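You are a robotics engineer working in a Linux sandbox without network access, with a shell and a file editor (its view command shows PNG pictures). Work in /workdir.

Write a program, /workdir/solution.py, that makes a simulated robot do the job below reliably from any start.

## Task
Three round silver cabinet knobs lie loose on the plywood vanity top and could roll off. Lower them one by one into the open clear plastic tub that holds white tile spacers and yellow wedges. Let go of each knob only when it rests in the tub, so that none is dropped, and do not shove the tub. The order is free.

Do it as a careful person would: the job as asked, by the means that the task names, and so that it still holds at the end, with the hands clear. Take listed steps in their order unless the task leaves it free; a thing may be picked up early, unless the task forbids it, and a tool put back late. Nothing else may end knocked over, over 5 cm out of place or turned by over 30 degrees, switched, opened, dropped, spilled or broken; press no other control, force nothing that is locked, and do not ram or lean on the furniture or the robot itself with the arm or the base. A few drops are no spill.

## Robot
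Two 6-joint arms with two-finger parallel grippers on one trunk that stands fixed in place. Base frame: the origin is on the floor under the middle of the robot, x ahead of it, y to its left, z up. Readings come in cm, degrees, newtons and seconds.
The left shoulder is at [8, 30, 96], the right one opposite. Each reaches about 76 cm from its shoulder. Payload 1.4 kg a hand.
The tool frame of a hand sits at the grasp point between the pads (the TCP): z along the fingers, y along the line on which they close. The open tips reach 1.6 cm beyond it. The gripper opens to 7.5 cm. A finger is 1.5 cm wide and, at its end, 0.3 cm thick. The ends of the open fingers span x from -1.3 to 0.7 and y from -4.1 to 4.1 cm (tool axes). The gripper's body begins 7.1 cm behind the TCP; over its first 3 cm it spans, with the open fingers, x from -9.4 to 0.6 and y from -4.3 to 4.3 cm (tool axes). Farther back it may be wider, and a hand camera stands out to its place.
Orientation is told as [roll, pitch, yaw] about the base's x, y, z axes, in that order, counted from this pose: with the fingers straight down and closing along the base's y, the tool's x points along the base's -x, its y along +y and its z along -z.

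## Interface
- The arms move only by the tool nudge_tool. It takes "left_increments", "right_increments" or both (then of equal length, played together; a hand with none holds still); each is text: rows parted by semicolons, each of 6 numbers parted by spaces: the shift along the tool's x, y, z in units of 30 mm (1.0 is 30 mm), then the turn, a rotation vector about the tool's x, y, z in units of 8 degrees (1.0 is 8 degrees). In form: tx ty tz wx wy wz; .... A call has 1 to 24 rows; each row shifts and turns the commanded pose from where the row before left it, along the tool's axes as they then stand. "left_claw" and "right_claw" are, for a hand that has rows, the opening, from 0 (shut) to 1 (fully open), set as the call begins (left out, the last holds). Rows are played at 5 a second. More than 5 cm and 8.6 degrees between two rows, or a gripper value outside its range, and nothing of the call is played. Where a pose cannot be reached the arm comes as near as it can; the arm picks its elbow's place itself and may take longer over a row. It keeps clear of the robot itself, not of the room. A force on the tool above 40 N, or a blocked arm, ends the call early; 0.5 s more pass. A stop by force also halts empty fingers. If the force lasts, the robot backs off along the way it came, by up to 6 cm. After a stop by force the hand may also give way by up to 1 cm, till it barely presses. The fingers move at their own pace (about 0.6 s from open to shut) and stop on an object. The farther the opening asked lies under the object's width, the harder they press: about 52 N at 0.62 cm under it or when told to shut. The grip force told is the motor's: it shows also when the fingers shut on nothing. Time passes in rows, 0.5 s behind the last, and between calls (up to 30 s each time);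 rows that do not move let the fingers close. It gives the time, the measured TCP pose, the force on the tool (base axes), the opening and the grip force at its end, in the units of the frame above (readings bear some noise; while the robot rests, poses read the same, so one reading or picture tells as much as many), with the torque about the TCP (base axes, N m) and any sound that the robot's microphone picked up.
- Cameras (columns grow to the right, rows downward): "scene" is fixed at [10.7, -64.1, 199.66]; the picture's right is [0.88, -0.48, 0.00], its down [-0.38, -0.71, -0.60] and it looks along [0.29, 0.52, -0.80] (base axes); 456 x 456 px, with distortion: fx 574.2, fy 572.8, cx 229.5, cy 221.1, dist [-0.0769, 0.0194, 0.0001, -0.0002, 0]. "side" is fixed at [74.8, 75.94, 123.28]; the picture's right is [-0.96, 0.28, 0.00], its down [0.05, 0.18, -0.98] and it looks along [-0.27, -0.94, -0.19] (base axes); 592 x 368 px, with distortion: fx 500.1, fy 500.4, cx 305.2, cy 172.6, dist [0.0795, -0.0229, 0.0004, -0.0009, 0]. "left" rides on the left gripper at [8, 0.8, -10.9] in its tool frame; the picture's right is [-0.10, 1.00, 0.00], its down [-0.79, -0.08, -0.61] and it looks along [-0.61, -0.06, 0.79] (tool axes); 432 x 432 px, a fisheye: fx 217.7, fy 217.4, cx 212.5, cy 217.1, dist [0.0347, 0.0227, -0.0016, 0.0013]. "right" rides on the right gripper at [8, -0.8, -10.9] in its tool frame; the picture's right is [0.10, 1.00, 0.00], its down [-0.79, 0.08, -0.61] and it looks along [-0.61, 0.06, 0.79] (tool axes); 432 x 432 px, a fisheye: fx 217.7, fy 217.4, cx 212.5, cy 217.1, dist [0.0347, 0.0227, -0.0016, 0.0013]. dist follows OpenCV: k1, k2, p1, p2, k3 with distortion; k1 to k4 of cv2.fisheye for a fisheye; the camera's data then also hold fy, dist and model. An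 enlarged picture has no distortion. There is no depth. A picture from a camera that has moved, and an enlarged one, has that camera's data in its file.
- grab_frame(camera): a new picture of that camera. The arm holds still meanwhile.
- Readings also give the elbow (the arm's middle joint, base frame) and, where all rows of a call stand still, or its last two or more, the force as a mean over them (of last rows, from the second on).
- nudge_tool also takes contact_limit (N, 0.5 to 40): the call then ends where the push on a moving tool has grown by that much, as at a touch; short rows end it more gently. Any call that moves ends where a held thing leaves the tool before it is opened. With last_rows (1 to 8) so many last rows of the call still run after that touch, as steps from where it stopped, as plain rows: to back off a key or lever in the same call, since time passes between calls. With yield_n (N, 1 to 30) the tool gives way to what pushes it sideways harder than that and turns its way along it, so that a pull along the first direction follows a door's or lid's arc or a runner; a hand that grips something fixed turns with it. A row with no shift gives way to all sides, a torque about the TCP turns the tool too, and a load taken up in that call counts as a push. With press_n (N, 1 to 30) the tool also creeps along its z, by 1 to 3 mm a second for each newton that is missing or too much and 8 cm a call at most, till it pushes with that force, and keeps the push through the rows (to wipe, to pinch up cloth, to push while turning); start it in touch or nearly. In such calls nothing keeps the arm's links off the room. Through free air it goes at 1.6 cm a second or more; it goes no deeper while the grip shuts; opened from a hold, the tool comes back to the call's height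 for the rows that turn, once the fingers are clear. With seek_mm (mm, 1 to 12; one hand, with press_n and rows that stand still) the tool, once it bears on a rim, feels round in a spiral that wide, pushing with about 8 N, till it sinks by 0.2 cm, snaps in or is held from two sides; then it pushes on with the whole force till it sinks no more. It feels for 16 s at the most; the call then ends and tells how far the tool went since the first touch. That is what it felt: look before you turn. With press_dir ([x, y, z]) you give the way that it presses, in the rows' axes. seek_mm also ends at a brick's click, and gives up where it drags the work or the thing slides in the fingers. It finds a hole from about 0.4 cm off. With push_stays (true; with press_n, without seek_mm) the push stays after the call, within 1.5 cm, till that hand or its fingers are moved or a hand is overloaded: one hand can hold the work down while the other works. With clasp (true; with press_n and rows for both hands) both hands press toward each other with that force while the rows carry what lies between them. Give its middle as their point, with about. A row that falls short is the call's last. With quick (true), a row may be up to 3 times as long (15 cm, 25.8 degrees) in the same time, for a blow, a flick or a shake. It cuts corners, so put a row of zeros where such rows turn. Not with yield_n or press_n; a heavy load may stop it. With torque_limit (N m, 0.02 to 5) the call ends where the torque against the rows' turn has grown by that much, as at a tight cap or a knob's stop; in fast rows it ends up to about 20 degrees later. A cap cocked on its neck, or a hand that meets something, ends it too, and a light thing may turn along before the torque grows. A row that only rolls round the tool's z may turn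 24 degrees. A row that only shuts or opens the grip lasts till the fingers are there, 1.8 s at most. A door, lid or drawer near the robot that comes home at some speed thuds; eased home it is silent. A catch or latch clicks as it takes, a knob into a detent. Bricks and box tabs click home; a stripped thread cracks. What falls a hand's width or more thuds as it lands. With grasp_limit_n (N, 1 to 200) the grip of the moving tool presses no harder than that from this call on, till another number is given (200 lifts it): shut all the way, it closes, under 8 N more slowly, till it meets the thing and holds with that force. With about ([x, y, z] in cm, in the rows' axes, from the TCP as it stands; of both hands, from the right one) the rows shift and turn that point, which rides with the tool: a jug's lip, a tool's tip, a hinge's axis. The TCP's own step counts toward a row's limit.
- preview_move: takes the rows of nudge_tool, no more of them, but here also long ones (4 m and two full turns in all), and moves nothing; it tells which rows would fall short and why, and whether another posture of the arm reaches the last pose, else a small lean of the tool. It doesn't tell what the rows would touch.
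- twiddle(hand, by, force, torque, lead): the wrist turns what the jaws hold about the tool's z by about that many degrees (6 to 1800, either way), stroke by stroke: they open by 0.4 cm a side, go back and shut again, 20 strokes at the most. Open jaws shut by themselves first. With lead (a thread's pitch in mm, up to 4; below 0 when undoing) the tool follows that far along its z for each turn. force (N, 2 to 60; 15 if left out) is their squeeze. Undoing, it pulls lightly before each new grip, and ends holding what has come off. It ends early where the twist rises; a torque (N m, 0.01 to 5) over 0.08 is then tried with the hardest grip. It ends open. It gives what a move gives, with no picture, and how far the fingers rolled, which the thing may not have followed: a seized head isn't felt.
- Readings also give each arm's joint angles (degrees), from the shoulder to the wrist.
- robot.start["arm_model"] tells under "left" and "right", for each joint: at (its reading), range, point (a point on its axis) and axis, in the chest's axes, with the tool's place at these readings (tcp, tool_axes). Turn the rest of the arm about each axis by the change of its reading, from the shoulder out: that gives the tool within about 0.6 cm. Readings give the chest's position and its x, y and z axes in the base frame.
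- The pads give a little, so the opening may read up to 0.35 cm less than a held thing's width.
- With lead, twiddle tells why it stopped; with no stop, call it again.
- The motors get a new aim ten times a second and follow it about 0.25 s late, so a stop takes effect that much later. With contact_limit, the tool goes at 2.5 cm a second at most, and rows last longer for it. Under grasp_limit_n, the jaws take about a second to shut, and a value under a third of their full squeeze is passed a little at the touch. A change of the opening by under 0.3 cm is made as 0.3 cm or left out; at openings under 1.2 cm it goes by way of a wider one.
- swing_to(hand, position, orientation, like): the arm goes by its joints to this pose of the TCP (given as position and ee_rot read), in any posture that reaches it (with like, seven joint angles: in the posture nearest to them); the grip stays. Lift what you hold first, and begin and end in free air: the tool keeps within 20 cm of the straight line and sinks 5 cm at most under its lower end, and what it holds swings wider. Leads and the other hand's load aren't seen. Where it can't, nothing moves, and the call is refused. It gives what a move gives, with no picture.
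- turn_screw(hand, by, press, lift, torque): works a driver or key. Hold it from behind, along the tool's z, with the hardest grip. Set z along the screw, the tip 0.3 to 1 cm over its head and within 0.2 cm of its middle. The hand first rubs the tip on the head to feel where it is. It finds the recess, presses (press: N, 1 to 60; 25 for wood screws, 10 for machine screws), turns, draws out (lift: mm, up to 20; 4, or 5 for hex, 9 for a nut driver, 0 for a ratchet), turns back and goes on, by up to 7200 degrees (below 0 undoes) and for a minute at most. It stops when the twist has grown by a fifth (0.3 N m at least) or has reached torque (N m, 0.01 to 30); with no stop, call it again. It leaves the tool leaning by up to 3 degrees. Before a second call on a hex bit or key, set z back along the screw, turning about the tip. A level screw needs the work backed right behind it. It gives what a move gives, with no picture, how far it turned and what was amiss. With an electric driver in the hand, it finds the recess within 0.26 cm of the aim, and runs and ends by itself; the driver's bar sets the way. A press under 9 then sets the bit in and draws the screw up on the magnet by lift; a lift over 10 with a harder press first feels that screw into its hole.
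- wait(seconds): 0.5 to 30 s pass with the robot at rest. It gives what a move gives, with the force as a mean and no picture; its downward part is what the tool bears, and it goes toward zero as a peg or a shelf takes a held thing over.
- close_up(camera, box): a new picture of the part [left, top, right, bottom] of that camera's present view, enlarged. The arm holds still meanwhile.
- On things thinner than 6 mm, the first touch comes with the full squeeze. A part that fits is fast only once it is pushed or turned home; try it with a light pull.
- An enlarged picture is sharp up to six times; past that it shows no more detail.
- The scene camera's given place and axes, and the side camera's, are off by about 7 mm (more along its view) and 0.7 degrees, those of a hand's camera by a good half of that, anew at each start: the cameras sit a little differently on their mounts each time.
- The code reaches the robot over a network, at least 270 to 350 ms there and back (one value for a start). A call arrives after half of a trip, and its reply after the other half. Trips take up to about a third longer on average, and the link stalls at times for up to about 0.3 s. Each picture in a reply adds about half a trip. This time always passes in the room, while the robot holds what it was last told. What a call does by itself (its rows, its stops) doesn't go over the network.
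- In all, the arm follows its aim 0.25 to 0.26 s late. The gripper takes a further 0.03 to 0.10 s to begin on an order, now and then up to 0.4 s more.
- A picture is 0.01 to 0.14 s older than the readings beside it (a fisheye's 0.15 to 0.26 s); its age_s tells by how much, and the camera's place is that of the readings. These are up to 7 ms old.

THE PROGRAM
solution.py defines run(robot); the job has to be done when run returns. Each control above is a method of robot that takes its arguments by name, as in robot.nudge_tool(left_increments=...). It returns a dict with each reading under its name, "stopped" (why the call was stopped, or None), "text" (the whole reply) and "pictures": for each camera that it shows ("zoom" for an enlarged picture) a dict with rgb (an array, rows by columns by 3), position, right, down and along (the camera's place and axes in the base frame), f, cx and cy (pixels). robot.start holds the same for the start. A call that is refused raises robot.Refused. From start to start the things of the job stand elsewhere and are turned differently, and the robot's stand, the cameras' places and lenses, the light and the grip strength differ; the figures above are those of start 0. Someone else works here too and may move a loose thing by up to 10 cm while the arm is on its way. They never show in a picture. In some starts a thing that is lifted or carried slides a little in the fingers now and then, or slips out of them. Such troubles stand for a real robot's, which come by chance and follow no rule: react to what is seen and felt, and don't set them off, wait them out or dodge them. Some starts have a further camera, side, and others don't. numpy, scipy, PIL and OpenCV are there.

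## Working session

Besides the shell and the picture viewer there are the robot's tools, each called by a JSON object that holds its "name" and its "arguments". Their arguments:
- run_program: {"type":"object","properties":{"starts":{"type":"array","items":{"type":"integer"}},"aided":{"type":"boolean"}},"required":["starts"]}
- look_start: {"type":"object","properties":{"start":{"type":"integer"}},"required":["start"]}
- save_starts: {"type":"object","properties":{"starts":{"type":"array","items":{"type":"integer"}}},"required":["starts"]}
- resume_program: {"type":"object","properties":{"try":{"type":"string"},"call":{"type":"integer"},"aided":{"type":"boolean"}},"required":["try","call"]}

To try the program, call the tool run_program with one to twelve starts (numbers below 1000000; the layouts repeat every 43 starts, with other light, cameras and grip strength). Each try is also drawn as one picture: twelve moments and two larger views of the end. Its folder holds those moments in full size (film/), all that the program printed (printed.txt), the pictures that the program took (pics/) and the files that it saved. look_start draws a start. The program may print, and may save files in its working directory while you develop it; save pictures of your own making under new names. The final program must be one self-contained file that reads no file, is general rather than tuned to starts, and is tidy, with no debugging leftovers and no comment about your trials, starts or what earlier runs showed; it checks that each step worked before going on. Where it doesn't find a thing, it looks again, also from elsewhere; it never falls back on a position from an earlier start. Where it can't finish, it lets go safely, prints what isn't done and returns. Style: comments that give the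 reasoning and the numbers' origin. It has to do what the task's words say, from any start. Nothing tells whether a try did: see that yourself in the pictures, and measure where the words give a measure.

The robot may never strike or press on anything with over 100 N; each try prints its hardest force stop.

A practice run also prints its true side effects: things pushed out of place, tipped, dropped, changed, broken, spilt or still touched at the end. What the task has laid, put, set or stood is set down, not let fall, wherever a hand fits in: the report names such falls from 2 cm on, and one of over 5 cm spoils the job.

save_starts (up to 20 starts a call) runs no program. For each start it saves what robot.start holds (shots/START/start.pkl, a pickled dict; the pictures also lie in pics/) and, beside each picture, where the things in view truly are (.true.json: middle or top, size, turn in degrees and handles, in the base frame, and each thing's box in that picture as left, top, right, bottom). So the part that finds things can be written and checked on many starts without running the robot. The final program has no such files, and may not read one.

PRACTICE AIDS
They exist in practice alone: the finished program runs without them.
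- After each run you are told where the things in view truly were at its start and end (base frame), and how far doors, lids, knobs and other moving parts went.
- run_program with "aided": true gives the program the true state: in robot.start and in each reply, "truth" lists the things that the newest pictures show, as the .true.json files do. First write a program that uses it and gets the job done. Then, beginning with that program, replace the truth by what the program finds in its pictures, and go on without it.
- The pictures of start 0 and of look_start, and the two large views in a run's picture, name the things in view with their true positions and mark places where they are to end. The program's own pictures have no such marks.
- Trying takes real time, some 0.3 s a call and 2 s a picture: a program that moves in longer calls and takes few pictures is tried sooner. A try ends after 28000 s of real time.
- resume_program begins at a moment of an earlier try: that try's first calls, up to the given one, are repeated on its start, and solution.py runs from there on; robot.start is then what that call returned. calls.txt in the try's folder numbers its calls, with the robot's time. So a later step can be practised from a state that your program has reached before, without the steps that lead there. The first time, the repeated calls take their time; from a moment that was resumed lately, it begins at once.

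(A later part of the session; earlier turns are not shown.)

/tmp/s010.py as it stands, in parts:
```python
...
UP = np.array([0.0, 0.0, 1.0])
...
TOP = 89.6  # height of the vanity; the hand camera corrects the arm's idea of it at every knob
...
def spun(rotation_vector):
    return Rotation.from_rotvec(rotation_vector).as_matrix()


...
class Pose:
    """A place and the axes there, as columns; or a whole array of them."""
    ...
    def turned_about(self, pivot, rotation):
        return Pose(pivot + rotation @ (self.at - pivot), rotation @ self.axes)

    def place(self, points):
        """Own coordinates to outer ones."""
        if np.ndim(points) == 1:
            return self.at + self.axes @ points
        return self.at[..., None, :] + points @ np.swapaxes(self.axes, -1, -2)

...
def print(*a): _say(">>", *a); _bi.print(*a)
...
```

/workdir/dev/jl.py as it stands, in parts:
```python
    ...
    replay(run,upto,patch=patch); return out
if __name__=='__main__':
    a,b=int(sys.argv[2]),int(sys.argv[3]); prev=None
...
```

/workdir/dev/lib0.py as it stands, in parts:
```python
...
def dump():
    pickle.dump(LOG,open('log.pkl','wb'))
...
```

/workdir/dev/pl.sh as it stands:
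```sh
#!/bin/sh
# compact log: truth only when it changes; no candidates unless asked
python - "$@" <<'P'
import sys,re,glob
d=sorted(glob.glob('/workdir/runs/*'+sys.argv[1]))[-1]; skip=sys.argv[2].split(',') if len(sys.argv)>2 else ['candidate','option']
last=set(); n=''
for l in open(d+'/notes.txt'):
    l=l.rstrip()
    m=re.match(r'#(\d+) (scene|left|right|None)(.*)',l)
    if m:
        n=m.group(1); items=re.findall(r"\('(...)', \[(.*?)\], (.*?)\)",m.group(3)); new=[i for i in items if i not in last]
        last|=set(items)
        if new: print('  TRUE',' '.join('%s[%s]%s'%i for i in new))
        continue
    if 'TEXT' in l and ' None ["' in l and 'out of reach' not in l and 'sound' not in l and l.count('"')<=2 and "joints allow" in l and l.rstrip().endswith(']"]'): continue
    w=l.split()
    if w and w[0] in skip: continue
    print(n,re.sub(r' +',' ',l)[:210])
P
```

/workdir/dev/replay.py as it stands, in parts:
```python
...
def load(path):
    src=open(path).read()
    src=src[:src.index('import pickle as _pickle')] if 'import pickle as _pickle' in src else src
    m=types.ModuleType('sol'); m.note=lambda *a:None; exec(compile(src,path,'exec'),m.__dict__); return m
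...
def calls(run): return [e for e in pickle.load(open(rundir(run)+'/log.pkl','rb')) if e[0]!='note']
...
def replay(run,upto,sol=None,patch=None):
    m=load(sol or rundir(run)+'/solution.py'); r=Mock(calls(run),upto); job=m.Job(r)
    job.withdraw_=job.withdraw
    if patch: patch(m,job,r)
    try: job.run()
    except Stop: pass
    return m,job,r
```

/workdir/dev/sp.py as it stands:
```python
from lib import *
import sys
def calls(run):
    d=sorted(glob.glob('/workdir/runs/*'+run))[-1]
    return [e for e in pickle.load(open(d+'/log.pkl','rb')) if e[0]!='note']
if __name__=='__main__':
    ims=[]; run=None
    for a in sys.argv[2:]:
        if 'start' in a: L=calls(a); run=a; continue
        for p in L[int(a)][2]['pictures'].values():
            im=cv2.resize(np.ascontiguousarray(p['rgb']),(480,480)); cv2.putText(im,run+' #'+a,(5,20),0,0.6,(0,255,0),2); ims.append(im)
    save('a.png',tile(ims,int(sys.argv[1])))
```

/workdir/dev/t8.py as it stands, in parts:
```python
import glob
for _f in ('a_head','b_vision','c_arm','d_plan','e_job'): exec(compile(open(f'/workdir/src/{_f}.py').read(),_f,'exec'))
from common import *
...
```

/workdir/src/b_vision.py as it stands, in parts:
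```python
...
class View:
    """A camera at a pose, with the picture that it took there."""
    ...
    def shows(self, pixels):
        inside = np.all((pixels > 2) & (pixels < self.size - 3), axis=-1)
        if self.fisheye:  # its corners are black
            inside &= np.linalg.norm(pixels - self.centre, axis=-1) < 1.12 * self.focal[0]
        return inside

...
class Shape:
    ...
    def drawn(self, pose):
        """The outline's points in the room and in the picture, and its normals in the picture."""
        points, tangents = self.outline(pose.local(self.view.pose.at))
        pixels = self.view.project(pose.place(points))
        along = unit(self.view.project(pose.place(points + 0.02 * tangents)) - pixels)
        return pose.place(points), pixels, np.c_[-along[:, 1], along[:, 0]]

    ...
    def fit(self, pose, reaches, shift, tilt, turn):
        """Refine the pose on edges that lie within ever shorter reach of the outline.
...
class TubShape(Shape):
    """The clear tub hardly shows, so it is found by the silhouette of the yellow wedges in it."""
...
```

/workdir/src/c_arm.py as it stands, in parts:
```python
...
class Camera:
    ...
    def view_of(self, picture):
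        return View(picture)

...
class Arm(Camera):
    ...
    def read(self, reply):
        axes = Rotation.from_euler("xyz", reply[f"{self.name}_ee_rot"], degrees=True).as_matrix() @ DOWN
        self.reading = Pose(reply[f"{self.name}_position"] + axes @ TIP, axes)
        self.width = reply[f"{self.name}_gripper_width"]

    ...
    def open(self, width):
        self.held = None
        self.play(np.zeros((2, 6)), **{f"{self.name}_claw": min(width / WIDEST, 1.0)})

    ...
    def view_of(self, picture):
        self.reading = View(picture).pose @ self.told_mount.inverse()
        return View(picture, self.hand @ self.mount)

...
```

```bash
cd /workdir/dev; for r in 015_start6 015_start13 015_start19; do echo == $r; ./pl.sh $r candidate,via,ways,mount,sight,learnt,lower,look,box | grep -v "^  TRUE" | cut -c1-150; done
```

```text
== 015_start6
11  tub scene <[66.27 0.59 89.6 ] yaw-77 ax[ 0. -0.]> 0.68
16  task <[56.7 25.65 89.6 ] yaw0 ax[0. 0.]> left 5 [-3. 2.25 3.23] 0 67.00
16  task <[48.24 19.94 89.6 ] yaw0 ax[0. 0.]> right None [2.25 3. 3.13] 0 70.03
16  task <[53.24 -6.92 89.6 ] yaw0 ax[0. 0.]> right None [0. 0. 2.9] 0 67.59
16  pick left <[56.48 25.71 89.6 ] h-15 t30.0> 2.50
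20  pick left <[56.47 25.77 89.6 ] h-15 t30.0> 2.50
27  rim [-0.26 0.11 -0.1 ] [ 0.03 -0.12 0.18] [-0.15 -0.03 -0.86]
42  rim [-0.22 -0.43 -0.1 ] [0.2 0.4 0.21] [-0.91 -1.27 -0.74]
55  rim [-0.31 -0.08 -0.12] [0.04 0.07 0.14] [-0.19 0.04 -0.83]
69  rim [-0.32 -0.17 -0.08] [0.04 0.16 0.17] [-0.04 -0.15 -0.56]
79  rim [-0.4 -0.02 -0.06] [-0.07 0.04 0.15] [ 0.13 -0.06 -0.32]
87  tub scene <[66.27 0.59 89.6 ] yaw-77 ax[ 0. -0.]> 0.68
92  task <[48.25 19.94 89.6 ] yaw0 ax[0. 0.]> right None [-2.25 3. 3.14] 0 71.05
92  task <[52.8 13.32 89.6 ] yaw0 ax[0. 0.]> right None [0. 0. 2.9] 0 67.59
92  task <[53.24 -6.92 89.6 ] yaw0 ax[0. 0.]> right None [2.25 3. 3.13] 0 70.03
92  pick right <[48.25 19.94 89.6 ] h50 t45.0> 2.00
97  pick right <[48.16 19.91 89.6 ] h50 t45.0> 2.00
103  rim [-0.25 -0.04 -0.09] [-0.11 -0.06 0.16] [-0.07 0.1 -0.21]
103  shut 3.04
103  shut 3.00
107  held [-0.24 0.02 -0.12] 0.15 0.36 3.00
107  drop [2.25 3. 3.13] <[69.87 -0.92 93.28] h7 t64.0> <[ 69.87 -0.92 100.95] h7 t69.0> 0.33
111  tub sight <[66.4 0.44 88.97] yaw-75 ax[1.2 1.3]> 0.58 <[66.27 0.59 89.6 ] yaw-77 ax[ 0. -0.]> <[ 61.91 -1.92 101.38] h7 t68.0>
112  held [-0.23 0.02 -0.11] 0.28 0.34 3.00
112  drop [2.25 3. 3.13] <[69.9 -0.83 93.28] h7 t64.0> <[ 69.9 -0.83 100.95] h7 t71.5> 0.38
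114  tub sight <[65.97 0.28 89.67] yaw-75 ax[ 0.6 -0.2]> 0.52 <[66.27 0.59 89.6 ] yaw-75 ax[ 0. -0.]> <[ 69.64 -0.73 101.62] h7 t71.4>
114  drop [2.25 3. 3.13] <[69.92 -0.78 93.28] h7 t64.0> <[ 69.92 -0.78 100.95] h7 t71.5> 0.38
117  tub sight <[66.09 0.64 89.63] yaw-75 ax[-0.6 0.4]> 0.62 <[66.27 0.59 89.6 ] yaw-75 ax[ 0. -0.]> <[69.9 -0.98 98.38] h7 t68.6>
119  tub sight <[66.2 0.74 89.61] yaw-75 ax[ 0.4 -0.1]> 0.56 <[66.27 0.59 89.6 ] yaw-75 ax[ 0. -0.]> <[70. -0.97 96.34] h7 t66.7>
120  held [-0.22 0.02 -0.15] 0.33 0.28 3.00
135  stowed <[70.46 -0.56 92.69] yaw-45 ax[-19.3 -2.4]> <[70.92 -0.43 92.19] yaw-0 ax[0.4 1.3]> 0.29
142  tub scene <[66.27 0.59 89.6 ] yaw-77 ax[ 0. -0.]> 0.58
146  task <[52.8 13.31 89.6 ] yaw0 ax[0. 0.]> right None [0.75 0. 2.99] 0 67.44
146  task <[53.24 -6.92 89.6 ] yaw0 ax[0. 0.]> right None [-2.25 2.25 3.14] 0 70.27
146  pick right <[53.17 -6.92 89.6 ] h4 t40.0> 1.88
152  pick right <[53.16 -6.93 89.6 ] h4 t40.0> 1.87
160  rim [-0.27 0.07 -0.08] [-0.08 -0.07 0.17] [-0.09 -0. -0.43]
160  shut 3.08
160  shut 3.04
165  held [-0.23 0.02 -0.12] 0.16 0.40 3.04
165  drop [-2.25 2.25 3.14] <[68. 3.41 93.33] h27 t61.0> <[ 68. 3.41 100.99] h27 t68.5> 0.59
169  tub sight <[66.88 0.86 89.4 ] yaw-75 ax[0.5 1. ]> 0.46 <[66.27 0.59 89.6 ] yaw-75 ax[ 0. -0.]> <[ 60.69 -0.31 101.28] h26 t67.7>
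170  held [-0.23 0.02 -0.13] 0.25 0.34 3.04
170  drop [-2.25 1.5 3.14] <[67.31 3.21 93.33] h27 t61.0> <[ 67.31 3.21 100.99] h27 t68.5> 0.36
172  tub sight <[65.91 0.23 89.66] yaw-76 ax[0.1 0.3]> 0.44 <[66.27 0.59 89.6 ] yaw-75 ax[ 0. -0.]> <[ 66.93 3.02 101.2 ] h27 t68.4>
172  drop [-1.5 2.25 3.04] <[68.24 2.67 93.23] h27 t61.0> <[ 68.24 2.67 100.99] h27 t68.5> 0.49
180  tub sight <[66.16 0.57 89.61] yaw-75 ax[ 0.5 -0.1]> 0.48 <[66.27 0.59 89.6 ] yaw-76 ax[ 0. -0.]> <[68.25 2.64 99.71] h27 t66.2>
182  tub sight <[66.22 0.6 89.61] yaw-75 ax[-0. -0.3]> 0.47 <[66.27 0.59 89.6 ] yaw-75 ax[ 0. -0.]> <[68.24 2.64 96.34] h27 t63.5>
183  held [-0.22 0.02 -0.15] 0.17 0.32 3.04
196  stowed <[68.51 2.91 93.19] yaw23 ax[-19.5 -9.8]> <[68.52 2.77 92.7 ] yaw0 ax[ 0.5 -6.4]> 0.48
205  tub scene <[66.28 0.63 89.6 ] yaw-77 ax[ 0. -0.]> 0.52
208  task <[52.8 13.31 89.6 ] yaw0 ax[0. 0.]> right None [1.5 0. 3.09] 0 67.29
208  pick right <[52.8 13.31 89.6 ] h43 t45.0> 2.00
214  pick right <[52.74 13.24 89.6 ] h43 t42.5> 2.46
222  rim [-0.24 -0. -0.01] [-0.1 -0.09 0.22] [ 0.04 0.32 -0.59]
222  shut 3.00
222  shut 2.92
226  held [-0.15 0.04 -0.19] 0.41 0.39 2.92
226  drop [ 0.75 -0.75 3. ] <[65.88 -0.33 92.97] h17 t52.0> <[ 65.88 -0.33 100.77] h17 t59.5> 0.19
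231  tub sight <[66.79 0.74 88.96] yaw-75 ax[1.2 0.8]> 0.53 <[66.27 0.59 89.6 ] yaw-75 ax[ 0. -0.]> <[ 57.93 -2.56 100.97] h17 t57.9>
232  held [-0.14 0.04 -0.2 ] 0.58 0.31 2.92
232  drop [ 1.5 -0.75 3.09] <[66.12 -1.04 93.15] h17 t55.0> <[ 66.12 -1.04 100.86] h17 t62.5> -0.05
235  tub sight <[65.85 0.15 89.7 ] yaw-75 ax[0.2 0.5]> 0.49 <[66.27 0.59 89.6 ] yaw-75 ax[ 0. -0.]> <[ 66.05 -1.08 101.35] h17 t62.1>
235  drop [ 1.5 -0.75 3.09] <[66.13 -1.05 93.15] h17 t55.0> <[ 66.13 -1.05 100.86] h17 t62.5> -0.05
238  tub sight <[66.18 0.59 89.63] yaw-76 ax[-0.5 0.1]> 0.52 <[66.27 0.59 89.6 ] yaw-75 ax[ 0. -0.]> <[66.07 -1.22 99.28] h17 t59.6>
240  tub sight <[66.24 0.62 89.59] yaw-75 ax[ 0.3 -0.1]> 0.51 <[66.27 0.59 89.6 ] yaw-76 ax[ 0. -0.]> <[66.29 -1.15 96.53] h17 t57.7>
241  held [-0.1 0.04 -0.24] 0.26 0.37 2.89
256  stowed <[66.72 -0.7 92.92] yaw-26 ax[-13.7 -3.4]> <[66.79 -0.47 92.53] yaw0 ax[-3. 4.2]> 0.45
262  tub scene <[67.1 0.89 89.6 ] yaw-76 ax[ 0. -0.]> 0.33
263 >> 3 of 3 knobs were set down in the tub.
== 015_start13
11  tub scene <[64.46 -0.27 89.6 ] yaw-58 ax[ 0. -0.]> 0.56
15  task <[ 54.93 -15.13 89.6 ] yaw0 ax[0. 0.]> left None [3. 3. 3.23] 0 69.95
15  task <[64.11 18.96 89.6 ] yaw-0 ax[ 0. -0.]> left None [ 2.25 -0.75 3.19] 0 67.40
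15  task <[46.47 1.29 89.6 ] yaw0 ax[0. 0.]> right None [-0.75 1.5 2.95] 0 67.03
15  pick left <[ 54.97 -15.19 89.6 ] h-58 t50.0> 0.57
21 >> Setback: the knob may have been moved.
28  tub scene <[64.46 -0.27 89.6 ] yaw-58 ax[ 0. -0.]> 0.55
32  task <[ 54.93 -15.13 89.6 ] yaw-0 ax[ 0. -0.]> left None [3. 3. 3.23] 1 69.95
32  task <[64.11 18.96 89.6 ] yaw-0 ax[ 0. -0.]> left None [ 2.25 -0.75 3.19] 0 67.40
32  task <[46.47 1.29 89.6 ] yaw0 ax[0. 0.]> right None [-0.75 1.5 2.95] 0 67.03
32  pick left <[64.04 18.97 89.6 ] h-11 t40.0> 2.50
36  pick left <[63.99 18.99 89.6 ] h-11 t40.0> 2.50
43  rim [-0.21 0.03 -0.13] [-0.01 -0.03 0.17] [-0.09 -0.22 0.49]
43  shut 2.91
43  shut 2.85
47  held [-0.2 0. -0.14] 0.38 0.39 2.88
47  drop [2.25 0. 3.18] <[65.74 -2.28 93.3 ] h-47 t55.0> <[ 65.74 -2.28 100.91] h-47 t62.5> 1.19
51  tub sight <[64.45 -0.29 89.55] yaw-56 ax[ 1.2 -1.7]> 0.42 <[64.46 -0.27 89.6 ] yaw-58 ax[ 0. -0.]> <[ 60.41 3.74 100.15] h-47 t61.0>
52  held [-0.15 0.01 -0.19] 0.55 0.32 2.88
52  drop [2.25 0. 3.18] <[65.86 -2.32 93.36] h-47 t58.0> <[ 65.86 -2.32 100.98] h-47 t65.5> 0.87
54  tub sight <[64.69 -0.64 91.15] yaw-56 ax[-1.4 0.6]> 0.36 <[64.46 -0.27 89.6 ] yaw-56 ax[ 0. -0.]> <[ 65.91 -1.9 102.74] h-48 t65.4>
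54  drop [2.25 0. 3.18] <[65.87 -2.32 93.36] h-47 t58.0> <[ 65.87 -2.32 100.98] h-47 t65.5> 0.87
57  tub sight <[64.29 -0.48 88.22] yaw-55 ax[ 2.7 -3.8]> 0.31 <[64.46 -0.27 89.6 ] yaw-56 ax[ 0. -0.]> <[65.91 -2.41 98.47] h-48 t62.3>
59  tub sight <[64.28 -0.42 88.19] yaw-55 ax[ 2. -2.3]> 0.33 <[64.46 -0.27 89.6 ] yaw-56 ax[ 0. -0.]> <[65.81 -2.17 95.23] h-47 t59.0>
60  held [-0.14 0.01 -0.21] 0.45 0.34 2.88
79  stowed <[65.85 -2.44 91.98] yaw-35 ax[-12.6 14.8]> <[65.73 -2.09 91.41] yaw0 ax[-2.5 5.7]> 0.62
86  tub scene <[64.46 -0.28 89.6 ] yaw-58 ax[ 0. -0.]> 0.45
89  task <[ 54.93 -15.13 89.6 ] yaw0 ax[0. 0.]> right None [1.5 3.75 3.1 ] 1 69.50
89  task <[46.47 1.29 89.6 ] yaw0 ax[0. 0.]> right None [-1.5 1.5 3.04] 0 66.92
89  pick right <[46.41 1.24 89.6 ] h38 t40.0> 2.50
94  pick right <[46.5 1.31 89.6 ] h38 t40.0> 2.50
107  rim [-0.16 0.03 -0.18] [0.07 0.01 0.16] [-0.3 -0.24 -0.88]
107  shut 3.04
107  shut 2.98
112  held [-0.13 0.02 -0.22] 0.40 0.40 2.98
112  drop [-2.25 1.5 3.14] <[64.63 2.59 93.21] h47 t55.0> <[ 64.63 2.59 100.88] h47 t62.5> 1.15
116  tub sight <[64.97 0.84 89.09] yaw-57 ax[0.2 0.6]> 0.50 <[64.46 -0.27 89.6 ] yaw-56 ax[ 0. -0.]> <[ 59.15 -3.78 101.2 ] h47 t62.3>
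117  held [-0.11 0.01 -0.23] 0.23 0.40 2.98
117  drop [-2.25 2.25 3.14] <[65.34 3.04 93.3 ] h47 t58.0> <[ 65.34 3.04 100.96] h47 t65.5> 1.06
119  tub sight <[65.49 1.47 87.42] yaw-56 ax[ 0.2 -0.7]> 0.35 <[64.46 -0.27 89.6 ] yaw-57 ax[ 0. -0.]> <[ 65.39 2.9 101.12] h47 t65.3>
119  drop [-2.25 2.25 3.14] <[65.34 3.04 93.3 ] h47 t58.0> <[ 65.34 3.04 100.96] h47 t65.5> 1.06
122  tub sight <[64.54 -0.76 89.86] yaw-57 ax[ 0.1 -0. ]> 0.45 <[64.46 -0.27 89.6 ] yaw-57 ax[ 0. -0.]> <[65.41 3.06 98.09] h47 t62.3>
125  tub sight <[64.61 -0.41 89.59] yaw-57 ax[ 0.4 -0.4]> 0.42 <[64.46 -0.27 89.6 ] yaw-57 ax[ 0. -0.]> <[65.32 3.1 95.98] h47 t60.4>
126  held [-0.08 -0. -0.24] 0.29 0.25 2.94
140  stowed <[65.61 3.07 93.07] yaw8 ax[-12. -13.1]> <[66.22 3.11 92.45] yaw0 ax[ 6.3 -1.7]> 0.27
148  tub scene <[64.47 -0.27 89.6 ] yaw-58 ax[ 0. -0.]> 0.42
149  task <[ 54.93 -15.13 89.6 ] yaw-0 ax[ 0. -0.]> right None [1.5 3.75 3.1 ] 1 69.48
149  pick right <[ 54.97 -15.19 89.6 ] h-58 t50.0> 0.27
154  pick right <[ 55.34 -15.02 89.6 ] h-51 t50.0> 0.12
156  pick right <[ 55.21 -14.95 89.6 ] h-50 t50.0> 0.19
163  rim [-0.04 0.09 -0.34] [ 0.04 -0.18 0.15] [-0.2 0.13 -0.91]
163  shut 3.01
163  shut 2.91
168  held [-0. 0.05 -0.39] 1.82 0.36 2.91
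168  drop [-1.5 -1.5 3.14] <[62.59 0.25 93.03] h37 t43.0> <[ 62.59 0.25 100.69] h37 t50.5> 0.48
171  tub sight <[64.76 1.13 88.2 ] yaw-58 ax[ 4.5 -0.8]> 0.43 <[64.46 -0.27 89.6 ] yaw-57 ax[ 0. -0.]> <[ 56.3 -4.56 101.18] h36 t50.6>
172  held [-0.01 0.05 -0.37] 0.68 0.32 2.88
172  drop [-1.5 -0.75 3.12] <[63.31 0.67 92.93] h27 t49.0> <[ 63.31 0.67 100.62] h27 t56.5> -0.14
174  tub sight <[64.21 -0.48 89.75] yaw-58 ax[ 0.7 -0.4]> 0.43 <[64.46 -0.27 89.6 ] yaw-58 ax[ 0. -0.]> <[ 63.27 0.53 101.06] h27 t56.8>
174  drop [-1.5 -0.75 3.12] <[63.3 0.66 92.93] h27 t49.0> <[ 63.3 0.66 100.62] h27 t56.5> -0.17
177  tub sight <[64.53 -0.45 89.76] yaw-58 ax[ 0.3 -0.1]> 0.45 <[64.46 -0.27 89.6 ] yaw-58 ax[ 0. -0.]> <[63.25 0.58 98.18] h27 t54.0>
179  tub sight <[64.49 -0.39 89.73] yaw-58 ax[-0.1 -0. ]> 0.43 <[64.46 -0.27 89.6 ] yaw-58 ax[ 0. -0.]> <[63.2 0.75 95.9 ] h27 t51.8>
180  held [-0.01 0.07 -0.36] 0.33 0.36 2.88
190  stowed <[62.71 0.3 92.95] yaw77 ax[-0.2 2.9]> <[63.11 0.59 92.41] yaw0 ax[ 4.7 -2.3]> 0.42
197  tub scene <[64.46 -0.27 89.6 ] yaw-58 ax[ 0. -0.]> 0.40
198 >> 3 of 3 knobs were set down in the tub.
== 015_start19
11  tub scene <[65.06 -0.27 89.6 ] yaw-90 ax[ 0. -0.]> 0.38
14  task <[63.55 10.3 89.6 ] yaw0 ax[0. 0.]> left None [2.25 3. 3.13] 0 70.08
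14  task <[48.08 -0.98 89.6 ] yaw-0 ax[ 0. -0.]> right None [0. 0. 2.9] 0 66.13
14  task <[48.04 17.01 89.6 ] yaw-0 ax[ 0. -0.]> right None [-3. 2.25 3.23] 0 69.50
14  pick left <[63.57 10.27 89.6 ] h-64 t47.5> 0.66
19  pick left <[63.48 10.31 89.6 ] h-71 t47.5> 1.03
31  rim [-0.25 -0.17 -0.09] [0.12 0.18 0.15] [-0.3 -0.37 -1.1 ]
31  shut 3.07
31  shut 3.04
35  held [-0.28 -0. -0.07] 0.34 0.37 3.04
35  drop [2.25 2.25 2.56] <[67.28 -2.49 92.43] h-17 t55.0> <[ 67.28 -2.49 100.67] h-17 t62.5> 0.81
39  tub sight <[64.94 -0.72 89.67] yaw-91 ax[1. 1.8]> 0.60 <[65.06 -0.27 89.6 ] yaw-90 ax[ 0. -0.]> <[ 59.64 -0.1 100.7 ] h-17 t61.4>
40  held [-0.26 0.01 -0.09] 0.22 0.44 3.04
40  drop [2.25 2.25 2.56] <[67.24 -2.57 92.44] h-17 t55.0> <[ 67.24 -2.57 100.67] h-17 t62.5> 0.86
42  tub sight <[65.1 0.27 89.69] yaw-91 ax[-0.4 0.6]> 0.69 <[65.06 -0.27 89.6 ] yaw-91 ax[ 0. -0.]> <[ 67.09 -2.69 101.25] h-17 t62.5>
42  drop [2.25 2.25 2.56] <[67.26 -2.55 92.44] h-17 t55.0> <[ 67.26 -2.55 100.67] h-17 t62.5> 0.85
45  tub sight <[65.06 -0.33 89.42] yaw-91 ax[0. 0.1]> 0.63 <[65.06 -0.27 89.6 ] yaw-91 ax[ 0. -0.]> <[ 67.38 -2.66 100.08] h-17 t60.0>
47  tub sight <[64.96 -0.26 89.86] yaw-91 ax[ 0.7 -0.2]> 0.48 <[65.06 -0.27 89.6 ] yaw-91 ax[ 0. -0.]> <[67.08 -2.44 93.62] h-17 t55.8>
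48  held [-0.27 -0.01 -0.07] 0.26 0.39 3.04
64  stowed <[67.44 -2.66 92.56] yaw54 ax[-6.6 1.5]> <[67.39 -2.74 92.13] yaw-0 ax[ 3.4 -5.1]> 0.35
71  tub scene <[65.8 -0.66 89.6 ] yaw-94 ax[ 0. -0.]> 0.17
73  task <[48.08 -0.99 89.6 ] yaw-0 ax[ 0. -0.]> left None [-1.5 3. 3.04] 0 68.45
73  task <[48.04 17.01 89.6 ] yaw-0 ax[ 0. -0.]> left None [-1.5 -0.75 3.12] 0 65.05
73  pick left <[48.02 -0.94 89.6 ] h-36 t40.0> 2.50
78  pick left <[48.02 -0.95 89.6 ] h-36 t40.0> 2.50
91  rim [-0.23 0.05 -0.12] [-0.05 -0.02 0.16] [-0.25 0.24 -0.95]
91  shut 2.91
91  shut 2.86
95  held [-0.15 -0.01 -0.24] 0.80 0.41 2.86
95  drop [-0.75 0. 2.8 ] <[65.22 0.46 92.72] h-7 t49.0> <[ 65.22 0.46 100.71] h-7 t56.5> 0.76
99  tub sight <[65.45 -0.02 89.43] yaw-91 ax[0.1 0.2]> 0.54 <[65.06 -0.27 89.6 ] yaw-91 ax[ 0. -0.]> <[ 56.71 1.22 100.44] h-8 t55.2>
100  held [-0.13 -0.01 -0.26] 0.07 0.36 2.86
100  drop [-0.75 0. 2.8 ] <[65.25 0.46 92.72] h-7 t49.0> <[ 65.25 0.46 100.72] h-7 t56.5> 0.81
102  tub sight <[64.82 0.03 89.9 ] yaw-91 ax[-0.5 -0.1]> 0.54 <[65.06 -0.27 89.6 ] yaw-91 ax[ 0. -0.]> <[ 64.92 0.23 101.17] h-7 t56.6>
102  drop [-0.75 0. 2.8 ] <[65.21 0.46 92.65] h-7 t46.0> <[ 65.21 0.46 100.65] h-7 t56.0> 0.93
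105  tub sight <[65.13 -0.4 89.56] yaw-91 ax[ 0.3 -0.1]> 0.56 <[65.06 -0.27 89.6 ] yaw-91 ax[ 0. -0.]> <[65.22 0.52 97.79] h-7 t52.6>
107  tub sight <[65.07 -0.31 89.65] yaw-91 ax[-0.2 -0. ]> 0.54 <[65.06 -0.27 89.6 ] yaw-91 ax[ 0. -0.]> <[65.2 0.49 95.25] h-7 t49.6>
108  held [-0.12 -0.01 -0.27] 0.13 0.35 2.86
118  stowed <[65.12 0.55 93.15] yaw29 ax[-5.8 0.8]> <[64.61 0.48 92.37] yaw-0 ax[1. 6.1]> 0.49
129  tub scene <[66.23 -0.78 89.6 ] yaw-94 ax[ 0. -0.]> 0.12
130  task <[48.04 17.01 89.6 ] yaw-0 ax[ 0. -0.]> left None [-1.5 3. 3.04] 0 68.47
130  pick left <[47.97 17.03 89.6 ] h-17 t40.0> 2.50
134  pick left <[47.99 17.01 89.6 ] h-17 t40.0> 2.50
145  rim [-0.26 0.05 -0.1 ] [-0.07 -0.02 0.15] [-0.04 0.12 -0.5 ]
145  shut 2.94
145  shut 2.89
150  held [-0.17 -0. -0.2 ] 0.15 0.42 2.89
150  drop [-1.5 3. 3.04] <[68.32 1.19 93.18] h3 t58.0> <[ 68.32 1.19 100.94] h3 t65.5> 0.43
153  tub sight <[65.01 -0.17 89.67] yaw-91 ax[1.5 0.8]> 0.56 <[65.06 -0.27 89.6 ] yaw-91 ax[ 0. -0.]> <[ 59.96 0.51 101.31] h3 t65.5>
154  held [-0.13 -0.01 -0.22] 0.34 0.33 2.89
154  drop [-1.5 3. 3.04] <[68.34 1.22 93.19] h3 t58.0> <[ 68.34 1.22 100.95] h3 t65.5> 0.42
156  tub sight <[64.7 -0.09 89.81] yaw-90 ax[-1. -0.5]> 0.47 <[65.06 -0.27 89.6 ] yaw-91 ax[ 0. -0.]> <[ 68.05 0.9 101.21] h3 t65.7>
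156  drop [-1.5 3. 3.04] <[68.33 1.23 93.19] h3 t58.0> <[ 68.33 1.23 100.95] h3 t65.5> 0.42
160  tub sight <[65.04 -0.34 89.67] yaw-91 ax[-0.2 0.1]> 0.56 <[65.06 -0.27 89.6 ] yaw-90 ax[ 0. -0.]> <[68.39 1.27 99.17] h3 t61.5>
162  tub sight <[65.34 -0.21 89.55] yaw-91 ax[0.8 0.4]> 0.51 <[65.06 -0.27 89.6 ] yaw-91 ax[ 0. -0.]> <[68.2 1.32 95.6 ] h3 t59.3>
163  held [-0.13 -0.01 -0.22] 0.19 0.31 2.89
176  stowed <[68.37 1.26 93.3 ] yaw20 ax[-16.8 -2.5]> <[67.87 0.98 92.59] yaw0 ax[-0.5 -6. ]> 0.37
183  tub scene <[66.3 -0.79 89.6 ] yaw-94 ax[ 0. -0.]> 0.12
184 >> 3 of 3 knobs were set down in the tub.
```

```bash
cd /workdir/dev; cat > grab_ts.py <<'E'
from replay import *
import io,contextlib
out=[]
for run in sys.argv[1:]:
    def patch(m,job,r):
        orig=job.sight_tub
        def f(arm):
            if r.n+1<len(r.L):
                rep=r.L[r.n+1][2]; pic=rep['pictures'][arm.name]; v=arm.view_of(pic); P=lambda p:(p.at.copy(),p.axes.copy())
                out.append(dict(run=run,n=r.n+1,pic=pic,cam=P(v.pose),tub=P(job.room.tub),stowed=[P(k) for k in job.room.stowed],hand=P(arm.hand),held=P(arm.held),doubt=arm.doubt,truth=rep.get('truth'),reading=P(arm.reading)))
            return orig(arm)
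        job.sight_tub=f
    with contextlib.redirect_stdout(io.StringIO()):
        try: replay(run,10**6,patch=patch)
        except Exception as e: sys.stderr.write('%s %r\n'%(run,e))
    print(run,len(out))
pickle.dump(out,open('/workdir/v/ts_%s.pkl'%sys.argv[1],'wb'))
E
for r in 010_start1 010_start4 015_start2 015_start6 015_start13 015_start19; do python grab_ts.py $r & done; wait; nproc; python sp.py 3 015_start13 51 54 57 116 119 122
```

```text
015_start19 12
015_start13 12
015_start2 13
015_start6 12
010_start1 9
010_start4 9
2
```

View /workdir/v/a.png

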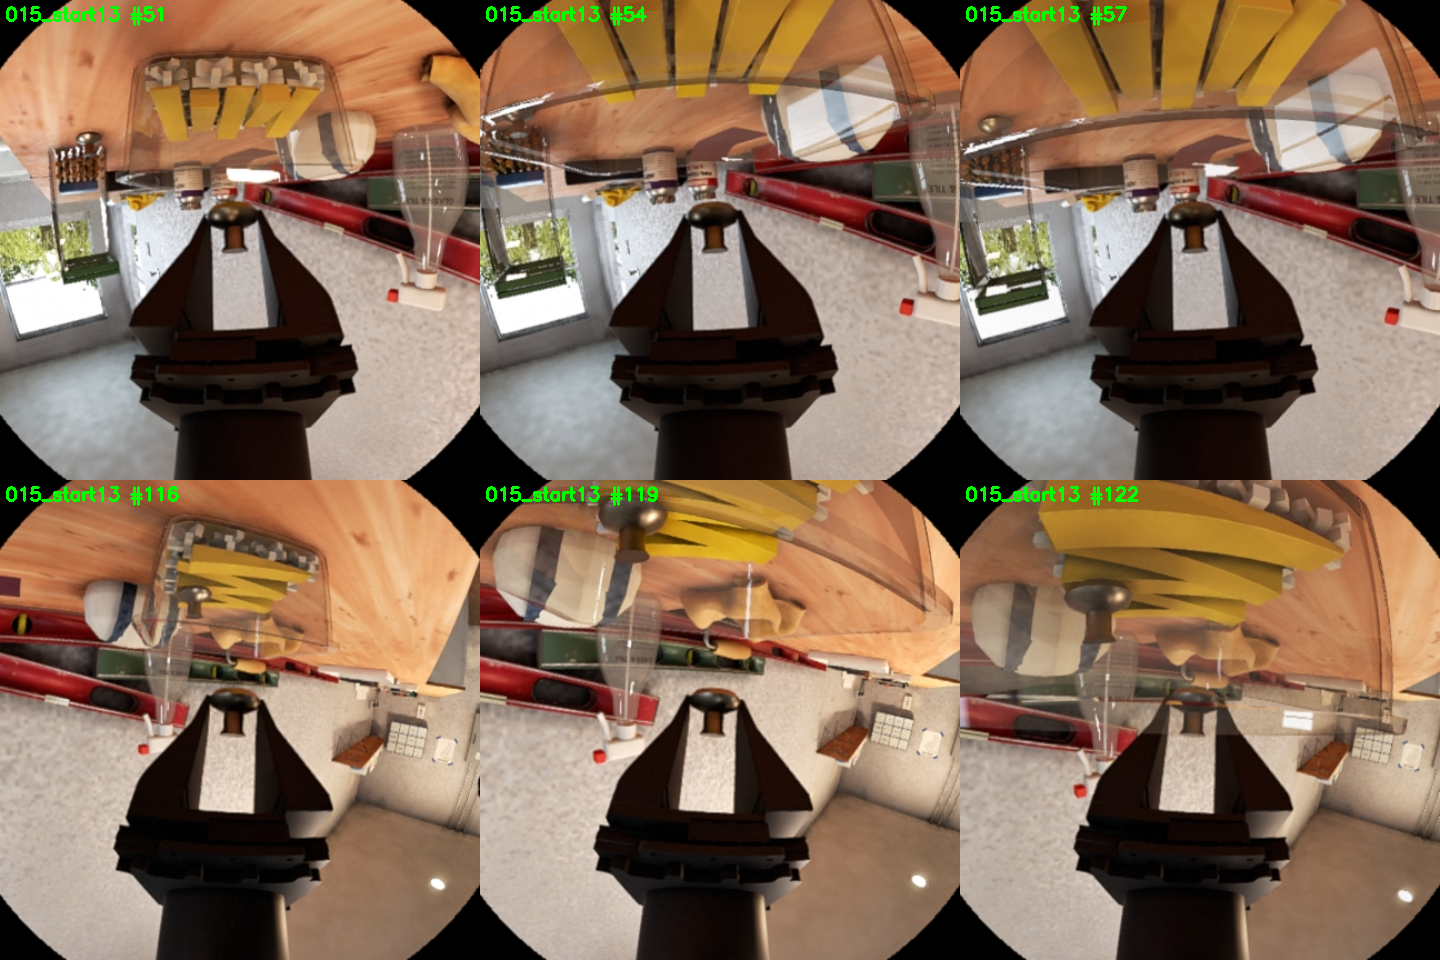

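```bash
cd /workdir/dev; cat > t17.py <<'E'
import glob,pickle,sys
for _f in ('a_head','b_vision'): exec(compile(open(f'/workdir/src/{_f}.py').read(),_f,'exec'))
np.set_printoptions(precision=2,suppress=True,linewidth=200)
def data():
    for f in sorted(glob.glob('/workdir/v/ts_*.pkl')):
        for d in pickle.load(open(f,'rb')):
            for k in ('cam','tub','hand','held','reading'): d[k]=Pose(*d[k])
            d['stowed']=[Pose(*k) for k in d['stowed']]
            T=d['truth']; ks=[t for t in T if 'knob' in t['name']]; tb=[t for t in T if 'tub' in t['name']]
            if not ks or not tb: continue
            k=max(ks,key=lambda t:t['centre'][2])
            if k['centre'][2]<94: continue
            d['rel']=np.array(k['centre'])-np.r_[tb[0]['centre'][:2],TOP]; yield d
def err(d,tub):
    knob=(d['hand']@d['held']).place(np.array([0,0,1.25]))
    up=spun(0.8*np.cross(tub.axes[:,2],UP)); t=tub.turned_about(d['hand'].at,up)
    return knob-t.at-d['rel']
if __name__=='__main__':
  for d in data():
    v=View(d['pic'],d['cam']); sh=TubShape(v,d['stowed']); s='%s %3d pre %s'%(d['run'][-10:],d['n'],err(d,d['tub']).round(1))
    for reaches,shift,tilt in (((1.2,0.8,0.5,0.3,0.2,0.15),2,3),((0.4,0.3,0.2,0.15),2,3),((0.5,0.3,0.2,0.15),0.3,1)):
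        t,q=sh.fit(d['tub'],reaches,shift=shift,tilt=tilt,turn=10 if shift>1 else 2)
        s+=' | %s q%.2f'%(err(d,t).round(1),q)
    s+=' vis %.2f'%v.shows(sh.drawn(d['tub'])[1]).mean()
    print(s.replace('  ',' '))
E
python t17.py
```

```text
010_start1 84 pre [0.3 0.1 0.4] | [0. 0.2 0.2] q0.72 | [0.1 0.2 0.2] q0.71 | [0.1 0.3 0.2] q0.68 vis 0.72
010_start1 87 pre [-0.  0.2 0.1] | [-0.1 0.2 0.1] q0.68 | [-0.1 0.2 0.1] q0.68 | [-0.  0.2 0.1] q0.68 vis 0.76
010_start1 89 pre [-0.  0.1 0.3] | [-0.  0.1 0.2] q0.62 | [-0.  0.1 0.2] q0.62 | [-0.  0.1 0.2] q0.62 vis 1.00
010_start1 149 pre [-0.2 0.1 0.3] | [-0.  0.  0.1] q0.47 | [-0.  0.  0.1] q0.48 | [-0.1 -0.1 0.1] q0.39 vis 1.00
010_start1 153 pre [ 0.3 -0.1 0.2] | [0. 0.1 0.2] q0.48 | [0. 0.1 0.2] q0.48 | [0.1 0.1 0.1] q0.47 vis 1.00
010_start1 155 pre [0. 0.1 0.1] | [-0.1 0.1 0.1] q0.44 | [-0.1 0.1 0.1] q0.43 | [-0.1 0.1 0. ] q0.41 vis 1.00
010_start1 232 pre [-0.2 -0.  0.1] | [ 0.3 0.4 -0.3] q0.42 | [ 0.2 0.4 -0.3] q0.42 | [-0.2 0. -0.2] q0.25 vis 0.56
010_start1 235 pre [ 0.4 0.5 -0.2] | [ 0.3 0.5 -0.2] q0.38 | [ 0.3 0.5 -0.2] q0.38 | [ 0.3 0.4 -0.2] q0.38 vis 0.66
010_start1 237 pre [ 0.3 0.5 -0.2] | [-0.1 0.2 -0.1] q0.43 | [-0.1 0.2 -0.1] q0.40 | [-0.  0.3 -0.2] q0.39 vis 0.96
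010_start4 90 pre [-0.2 0.1 -0.3] | [-0.3 -0.2 0.3] q0.55 | [-0.3 -0.2 0.2] q0.54 | [-0. -0.  0.3] q0.55 vis 1.00
010_start4 93 pre [-0.5 -0.2 0.3] | [-0.5 -0.3 0.2] q0.59 | [-0.5 -0.3 0.2] q0.61 | [-0.4 -0.3 0.2] q0.59 vis 1.00
010_start4 95 pre [-0.5 -0.2 0.3] | [-0.3 -0.1 0.3] q0.55 | [-0.3 -0.1 0.3] q0.55 | [-0.3 -0.1 0.3] q0.55 vis 1.00
010_start4 144 pre [-0.2 -0.2 0.3] | [-0.3 0.1 0.2] q0.74 | [-0.3 0.1 0.2] q0.74 | [-0.4 0.1 0.2] q0.74 vis 0.83
010_start4 147 pre [-0.3 0.1 0.4] | [-0.3 0.1 0.2] q0.54 | [-0.3 0.1 0.2] q0.54 | [-0.3 0.  0.2] q0.55 vis 1.00
010_start4 149 pre [-0.3 0.1 0.2] | [-0.9 -0.2 0.4] q0.42 | [-0.3 0.1 0.3] q0.51 | [-0.3 0.1 0.3] q0.51 vis 1.00
010_start4 263 pre [0.1 0.6 0.4] | [-0.2 0.3 0.4] q0.51 | [-0.2 0.3 0.4] q0.50 | [-0.1 0.3 0.4] q0.41 vis 0.70
010_start4 268 pre [-0.1 0.5 0.6] | [-0.2 0.2 0.5] q0.23 | [-0.2 0.2 0.5] q0.24 | [-0.2 0.2 0.5] q0.21 vis 0.96
010_start4 270 pre [-0.2 0.3 0.5] | [-0.2 0.1 0.4] q0.27 | [-0.2 0.1 0.4] q0.27 | [-0.2 0.1 0.3] q0.25 vis 0.99
15_start13 51 pre [-0.2 -0.  0.3] | [-0.3 0.3 0.2] q0.42 | [-0.3 0.3 0.2] q0.42 | [-0.3 0.2 0.2] q0.41 vis 1.00
15_start13 54 pre [-0.2 0.1 1.8] | [-0.2 0.4 0.2] q0.36 | [ 1.2 -1.8 0.7] q0.31 | [-0.2 0.1 1.8] q0.11 vis 0.65
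15_start13 57 pre [-0.3 0.5 -1.2] | [-0.5 1.2 0.3] q0.31 | [-0.7 1.6 -0. ] q0.23 | [-0.  0.5 -0.9] q0.14 vis 1.00
15_start13 59 pre [-0.4 0.5 -1.2] | [-0.4 0.9 0.3] q0.33 | [-1.  1.7 -0.1] q0.19 | [-0.1 0.5 -1. ] q0.11 vis 1.00
15_start13 116 pre [ 0.3 0.7 -0.2] | [-0.3 -0.5 0.3] q0.50 | [-0.3 -0.5 0.3] q0.49 | [ 0.2 -0.2 0. ] q0.35 vis 1.00
15_start13 119 pre [-0.1 -0.5 0.3] | [-1.2 -2.1 2.5] q0.35 | [-0.7 -0.9 0.7] q0.09 | [-0.1 -0.5 0.3] q0.04 vis 0.74
15_start13 122 pre [-0.1 -0.5 0.5] | [-0.2 -0.  0.2] q0.45 | [-0.2 -0.2 0.3] q0.39 | [-0.2 -0.1 0.2] q0.44 vis 0.94
15_start13 125 pre [-0. -0.2 0.2] | [-0.2 -0.1 0.2] q0.42 | [-0.2 -0.1 0.2] q0.42 | [-0.2 -0.1 0.2] q0.42 vis 1.00
15_start13 171 pre [ 0.7 0.7 -0.4] | [-0.4 -0.6 0.5] q0.43 | [-0.1 -0.4 0.3] q0.41 | [ 1.1 0.5 -0.3] q0.19 vis 1.00
15_start13 174 pre [-0.4 -0.4 0.5] | [-0.3 -0.1 0.3] q0.43 | [-0.3 -0.1 0.3] q0.43 | [-0.3 -0.2 0.4] q0.45 vis 1.00
15_start13 177 pre [-0.2 -0.2 0.4] | [-0.3 -0.  0.3] q0.45 | [-0.3 -0.  0.3] q0.45 | [-0.3 -0.1 0.3] q0.45 vis 1.00
15_start13 179 pre [-0.2 -0.1 0.3] | [-0.2 -0.  0.2] q0.43 | [-0.2 -0.  0.2] q0.43 | [-0.2 -0.  0.2] q0.40 vis 1.00
15_start19 39 pre [-0.3 0.2 0.4] | [-0.4 0.4 0.3] q0.60 | [-0.4 0.4 0.3] q0.60 | [-0.3 0.5 0.3] q0.57 vis 1.00
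15_start19 42 pre [-0.2 0.7 0.3] | [-0.2 0.1 0.2] q0.69 | [-0.2 0.1 0.2] q0.69 | [-0.2 0.2 0.2] q0.69 vis 0.71
15_start19 45 pre [-0.1 -0.  0.2] | [-0.1 -0.  0.4] q0.63 | [-0.1 -0.  0.4] q0.63 | [-0.1 0.  0.4] q0.63 vis 0.77
15_start19 47 pre [-0.2 0.  0.4] | [-0.2 0.  0.2] q0.48 | [-0.2 0.  0.2] q0.48 | [-0.2 0.  0.2] q0.47 vis 1.00
15_start19 99 pre [0.1 0.5 0.1] | [-0.3 0.2 0.3] q0.54 | [-0.3 0.2 0.3] q0.54 | [-0.2 0.2 0.2] q0.53 vis 1.00
15_start19 102 pre [-0.3 0.3 0.4] | [ 0. -0.  0.1] q0.54 | [ 0. -0.  0.1] q0.53 | [-0.1 -0.  0.2] q0.55 vis 0.93
15_start19 105 pre [ 0.1 -0.1 0.1] | [-0.  0.1 0.1] q0.56 | [-0.  0.1 0.1] q0.55 | [-0.  0.  0.1] q0.56 vis 1.00
15_start19 107 pre [ 0. -0.  0.1] | [0. 0. 0.] q0.54 | [0. 0. 0.] q0.53 | [0. 0. 0.] q0.53 vis 1.00
15_start19 153 pre [-0.1 0.4 0.4] | [-0.3 0.2 0.2] q0.56 | [-0.3 0.2 0.2] q0.56 | [-0.2 0.3 0.3] q0.51 vis 1.00
15_start19 156 pre [-0.2 0.2 0.3] | [0.3 0.1 0. ] q0.47 | [0.3 0.1 0. ] q0.47 | [-0.1 0.1 0.2] q0.36 vis 0.55
15_start19 160 pre [0.3 0.1 0.1] | [0.3 0.1 0. ] q0.56 | [0.3 0.1 0. ] q0.56 | [0.3 0.2 0. ] q0.54 vis 0.66
15_start19 162 pre [0.4 0.1 0. ] | [0. 0.1 0.1] q0.51 | [0. 0.1 0.1] q0.51 | [0. 0.1 0.1] q0.47 vis 1.00
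015_start2 35 pre [-0.  0.3 0.2] | [-0.6 0.9 0.4] q0.32 | [-0.6 0.8 0.4] q0.33 | [-0.6 0.2 0.2] q0.22 vis 1.00
015_start2 43 pre [ 0.2 -0.2 0.2] | [-0.4 -0.1 0.2] q0.43 | [-0.4 -0.2 0.2] q0.43 | [-0.3 -0.1 0.2] q0.43 vis 1.00
015_start2 46 pre [-0.3 0.2 0.3] | [-0.3 0.1 0.2] q0.44 | [-0.3 0.1 0.2] q0.44 | [-0.2 0.1 0.2] q0.44 vis 0.92
015_start2 49 pre [-0.2 0.1 0.2] | [-0.2 0.1 0.2] q0.49 | [-0.2 0.1 0.2] q0.49 | [-0.2 0.1 0.2] q0.49 vis 1.00
015_start2 51 pre [-0.2 0.  0.2] | [-0.2 0.1 0.2] q0.47 | [-0.2 0.1 0.2] q0.47 | [-0.2 0.1 0.2] q0.47 vis 1.00
015_start2 90 pre [ 0.6 0.8 -0.2] | [-0.1 -0.4 0.2] q0.31 | [-0.  1.6 0.2] q0.05 | [ 0.7 0.8 -0.2] q0.04 vis 1.00
015_start2 94 pre [ 0.6 0.4 -0.1] | [ 0. -0.2 0.5] q0.22 | [-0.  1.  0.7] q0.16 | [0.3 0.3 0.1] q0.04 vis 1.00
015_start2 97 pre [ 0.6 0.4 -0.1] | [ 0. -0.1 0.3] q0.20 | [-0.  0.8 0.3] q0.14 | [ 0.3 0.3 -0.1] q0.04 vis 1.00
015_start2 99 pre [ 0.6 0.3 -0.1] | [-0.5 -0.3 0.2] q0.25 | [ 0. -0.5 0. ] q0.22 | [0.4 0.1 0.2] q0.08 vis 1.00
015_start2 153 pre [ 0.2 -0.8 0.2] | [0. 0.1 0.4] q0.20 | [ 0.2 -0.1 0.2] q0.19 | [ 0.2 -0.4 -0. ] q0.16 vis 1.00
015_start2 157 pre [ 0.3 -0.4 0.4] | [-0.7 -0.7 -0.9] q0.22 | [-1. -0.3 0.3] q0.21 | [-0.1 -0.5 -0.1] q0.15 vis 0.85
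015_start2 160 pre [ 0.3 -0.7 0.4] | [-0.5 -0.8 -0.3] q0.22 | [-0.8 -0.6 1. ] q0.20 | [ 0.2 -0.7 0.4] q0.15 vis 0.90
015_start2 162 pre [ 0.1 -0.6 0.3] | [-0.1 -0.3 -0. ] q0.29 | [-0.4 -0.4 0.4] q0.26 | [-0.1 -0.4 0.3] q0.17 vis 1.00
015_start6 111 pre [-0. -0. -0.3] | [-0.4 -0.1 0.2] q0.58 | [-0.4 -0.1 0.2] q0.58 | [-0.3 0.  0.2] q0.55 vis 1.00
015_start6 114 pre [-0.4 -0.2 0.3] | [-0.2 0.2 0.3] q0.52 | [-0.2 0.2 0.3] q0.52 | [-0.3 0.1 0.3] q0.48 vis 0.59
015_start6 117 pre [-0.2 0.2 0.2] | [0. 0.1 0.1] q0.62 | [0. 0.1 0.1] q0.62 | [-0.  0.1 0.2] q0.62 vis 0.81
015_start6 119 pre [-0.1 0.2 0.2] | [-0.1 0.1 0.2] q0.56 | [-0.1 0.1 0.2] q0.56 | [-0.1 0.1 0.2] q0.56 vis 0.98
015_start6 169 pre [0.1 0.1 0.1] | [-0.5 -0.3 0.2] q0.46 | [-0.6 -0.3 0.2] q0.46 | [-0.3 -0.2 0.2] q0.37 vis 1.00
015_start6 172 pre [-0.6 -0.4 0.3] | [-0.3 -0.  0.3] q0.44 | [-0.3 -0.1 0.3] q0.44 | [-0.4 -0.1 0.3] q0.42 vis 0.76
015_start6 180 pre [-0.3 -0.  0.2] | [-0.2 0.  0.2] q0.48 | [-0.2 0.  0.2] q0.48 | [-0.2 0.  0.2] q0.48 vis 0.83
015_start6 182 pre [-0.3 0.  0.3] | [-0.2 0.  0.3] q0.47 | [-0.2 0.  0.3] q0.47 | [-0.2 0.  0.3] q0.47 vis 1.00
015_start6 231 pre [ 0.1 0. -0.1] | [-0.7 -0.3 0.4] q0.53 | [-0.7 -0.3 0.4] q0.53 | [-0.3 -0.2 0.3] q0.49 vis 1.00
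015_start6 235 pre [-0.7 -0.4 0.4] | [-0.3 -0.1 0.3] q0.49 | [-0.3 -0.1 0.3] q0.49 | [-0.4 -0.1 0.3] q0.51 vis 0.94
015_start6 238 pre [-0.4 -0.1 0.2] | [-0.2 -0.1 0.2] q0.52 | [-0.2 -0.1 0.2] q0.51 | [-0.2 -0.1 0.2] q0.53 vis 1.00
015_start6 240 pre [-0.2 -0.1 0.2] | [-0.2 -0.1 0.2] q0.51 | [-0.2 -0.1 0.2] q0.51 | [-0.2 -0.1 0.2] q0.51 vis 1.00
```

```bash
cd /workdir/dev; python - <<'E'
from replay import *
import collections
allv=[]
for run in '010_start1 010_start4 015_start2 015_start6 015_start13 015_start19'.split():
    L=calls(run); prev={}
    for i,(n,kw,r) in enumerate(L):
        if n=='nudge_tool':
            for a in ('left','right'):
                if a+'_position' in r: prev[a]=np.array(r[a+'_position'])
        elif kw.get('camera') in ('left','right'):
            a=kw['camera']
            if i==51: print([k for k in r if k!='truth'], r['text'][:300], {k:v for k,v in list(r['pictures'].values())[0].items() if k!='rgb'})
            if a+'_position' in r and a in prev:
                d=np.array(r[a+'_position'])-prev[a]; allv.append(np.linalg.norm(d))
                if allv[-1]>0.15: print(run,i,d)
print(len(allv),np.percentile(allv,[50,80,90,95,100]) if allv else '')
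E
```

```text
['stopped', 'text', 'taken', 'pictures'] taken {'position': array([49.59,  3.59, 98.1 ]), 'right': array([-0.21,  0.98,  0.03]), 'down': array([-0.  , -0.03,  1.  ]), 'along': array([0.98, 0.21, 0.01]), 'f': 217.7, 'cx': 212.5, 'cy': 217.1, 'fy': 217.4, 'dist': array([ 0.03,  0.02, -0.  ,  0.  ]), 'model': 'fisheye', 'age_s': 0.236}
['stopped', 'text', '4.06 times; it has an f, cx and cy of its own', 'pictures'] 4.06 times; it has an f, cx and cy of its own {'position': array([43.24, 23.84, 96.81]), 'right': array([0.34, 0.94, 0.02]), 'down': array([ 0.37, -0.15,  0.92]), 'along': array([ 0.87, -0.3 , -0.4 ]), 'f': 882.8, 'cx': 224.6, 'cy': 303.4, 'age_s': 0.192}
['stopped', 'text', 'taken', 'pictures'] taken {'position': array([50.69, 13.1 , 99.64]), 'right': array([0.76, 0.65, 0.06]), 'down': array([-0.17,  0.11,  0.98]), 'along': array([ 0.63, -0.75,  0.19]), 'f': 217.7, 'cx': 212.5, 'cy': 217.1, 'fy': 217.4, 'dist': array([ 0.03,  0.02, -0.  ,  0.  ]), 'model': 'fisheye', 'age_s': 0.26}
0 
```

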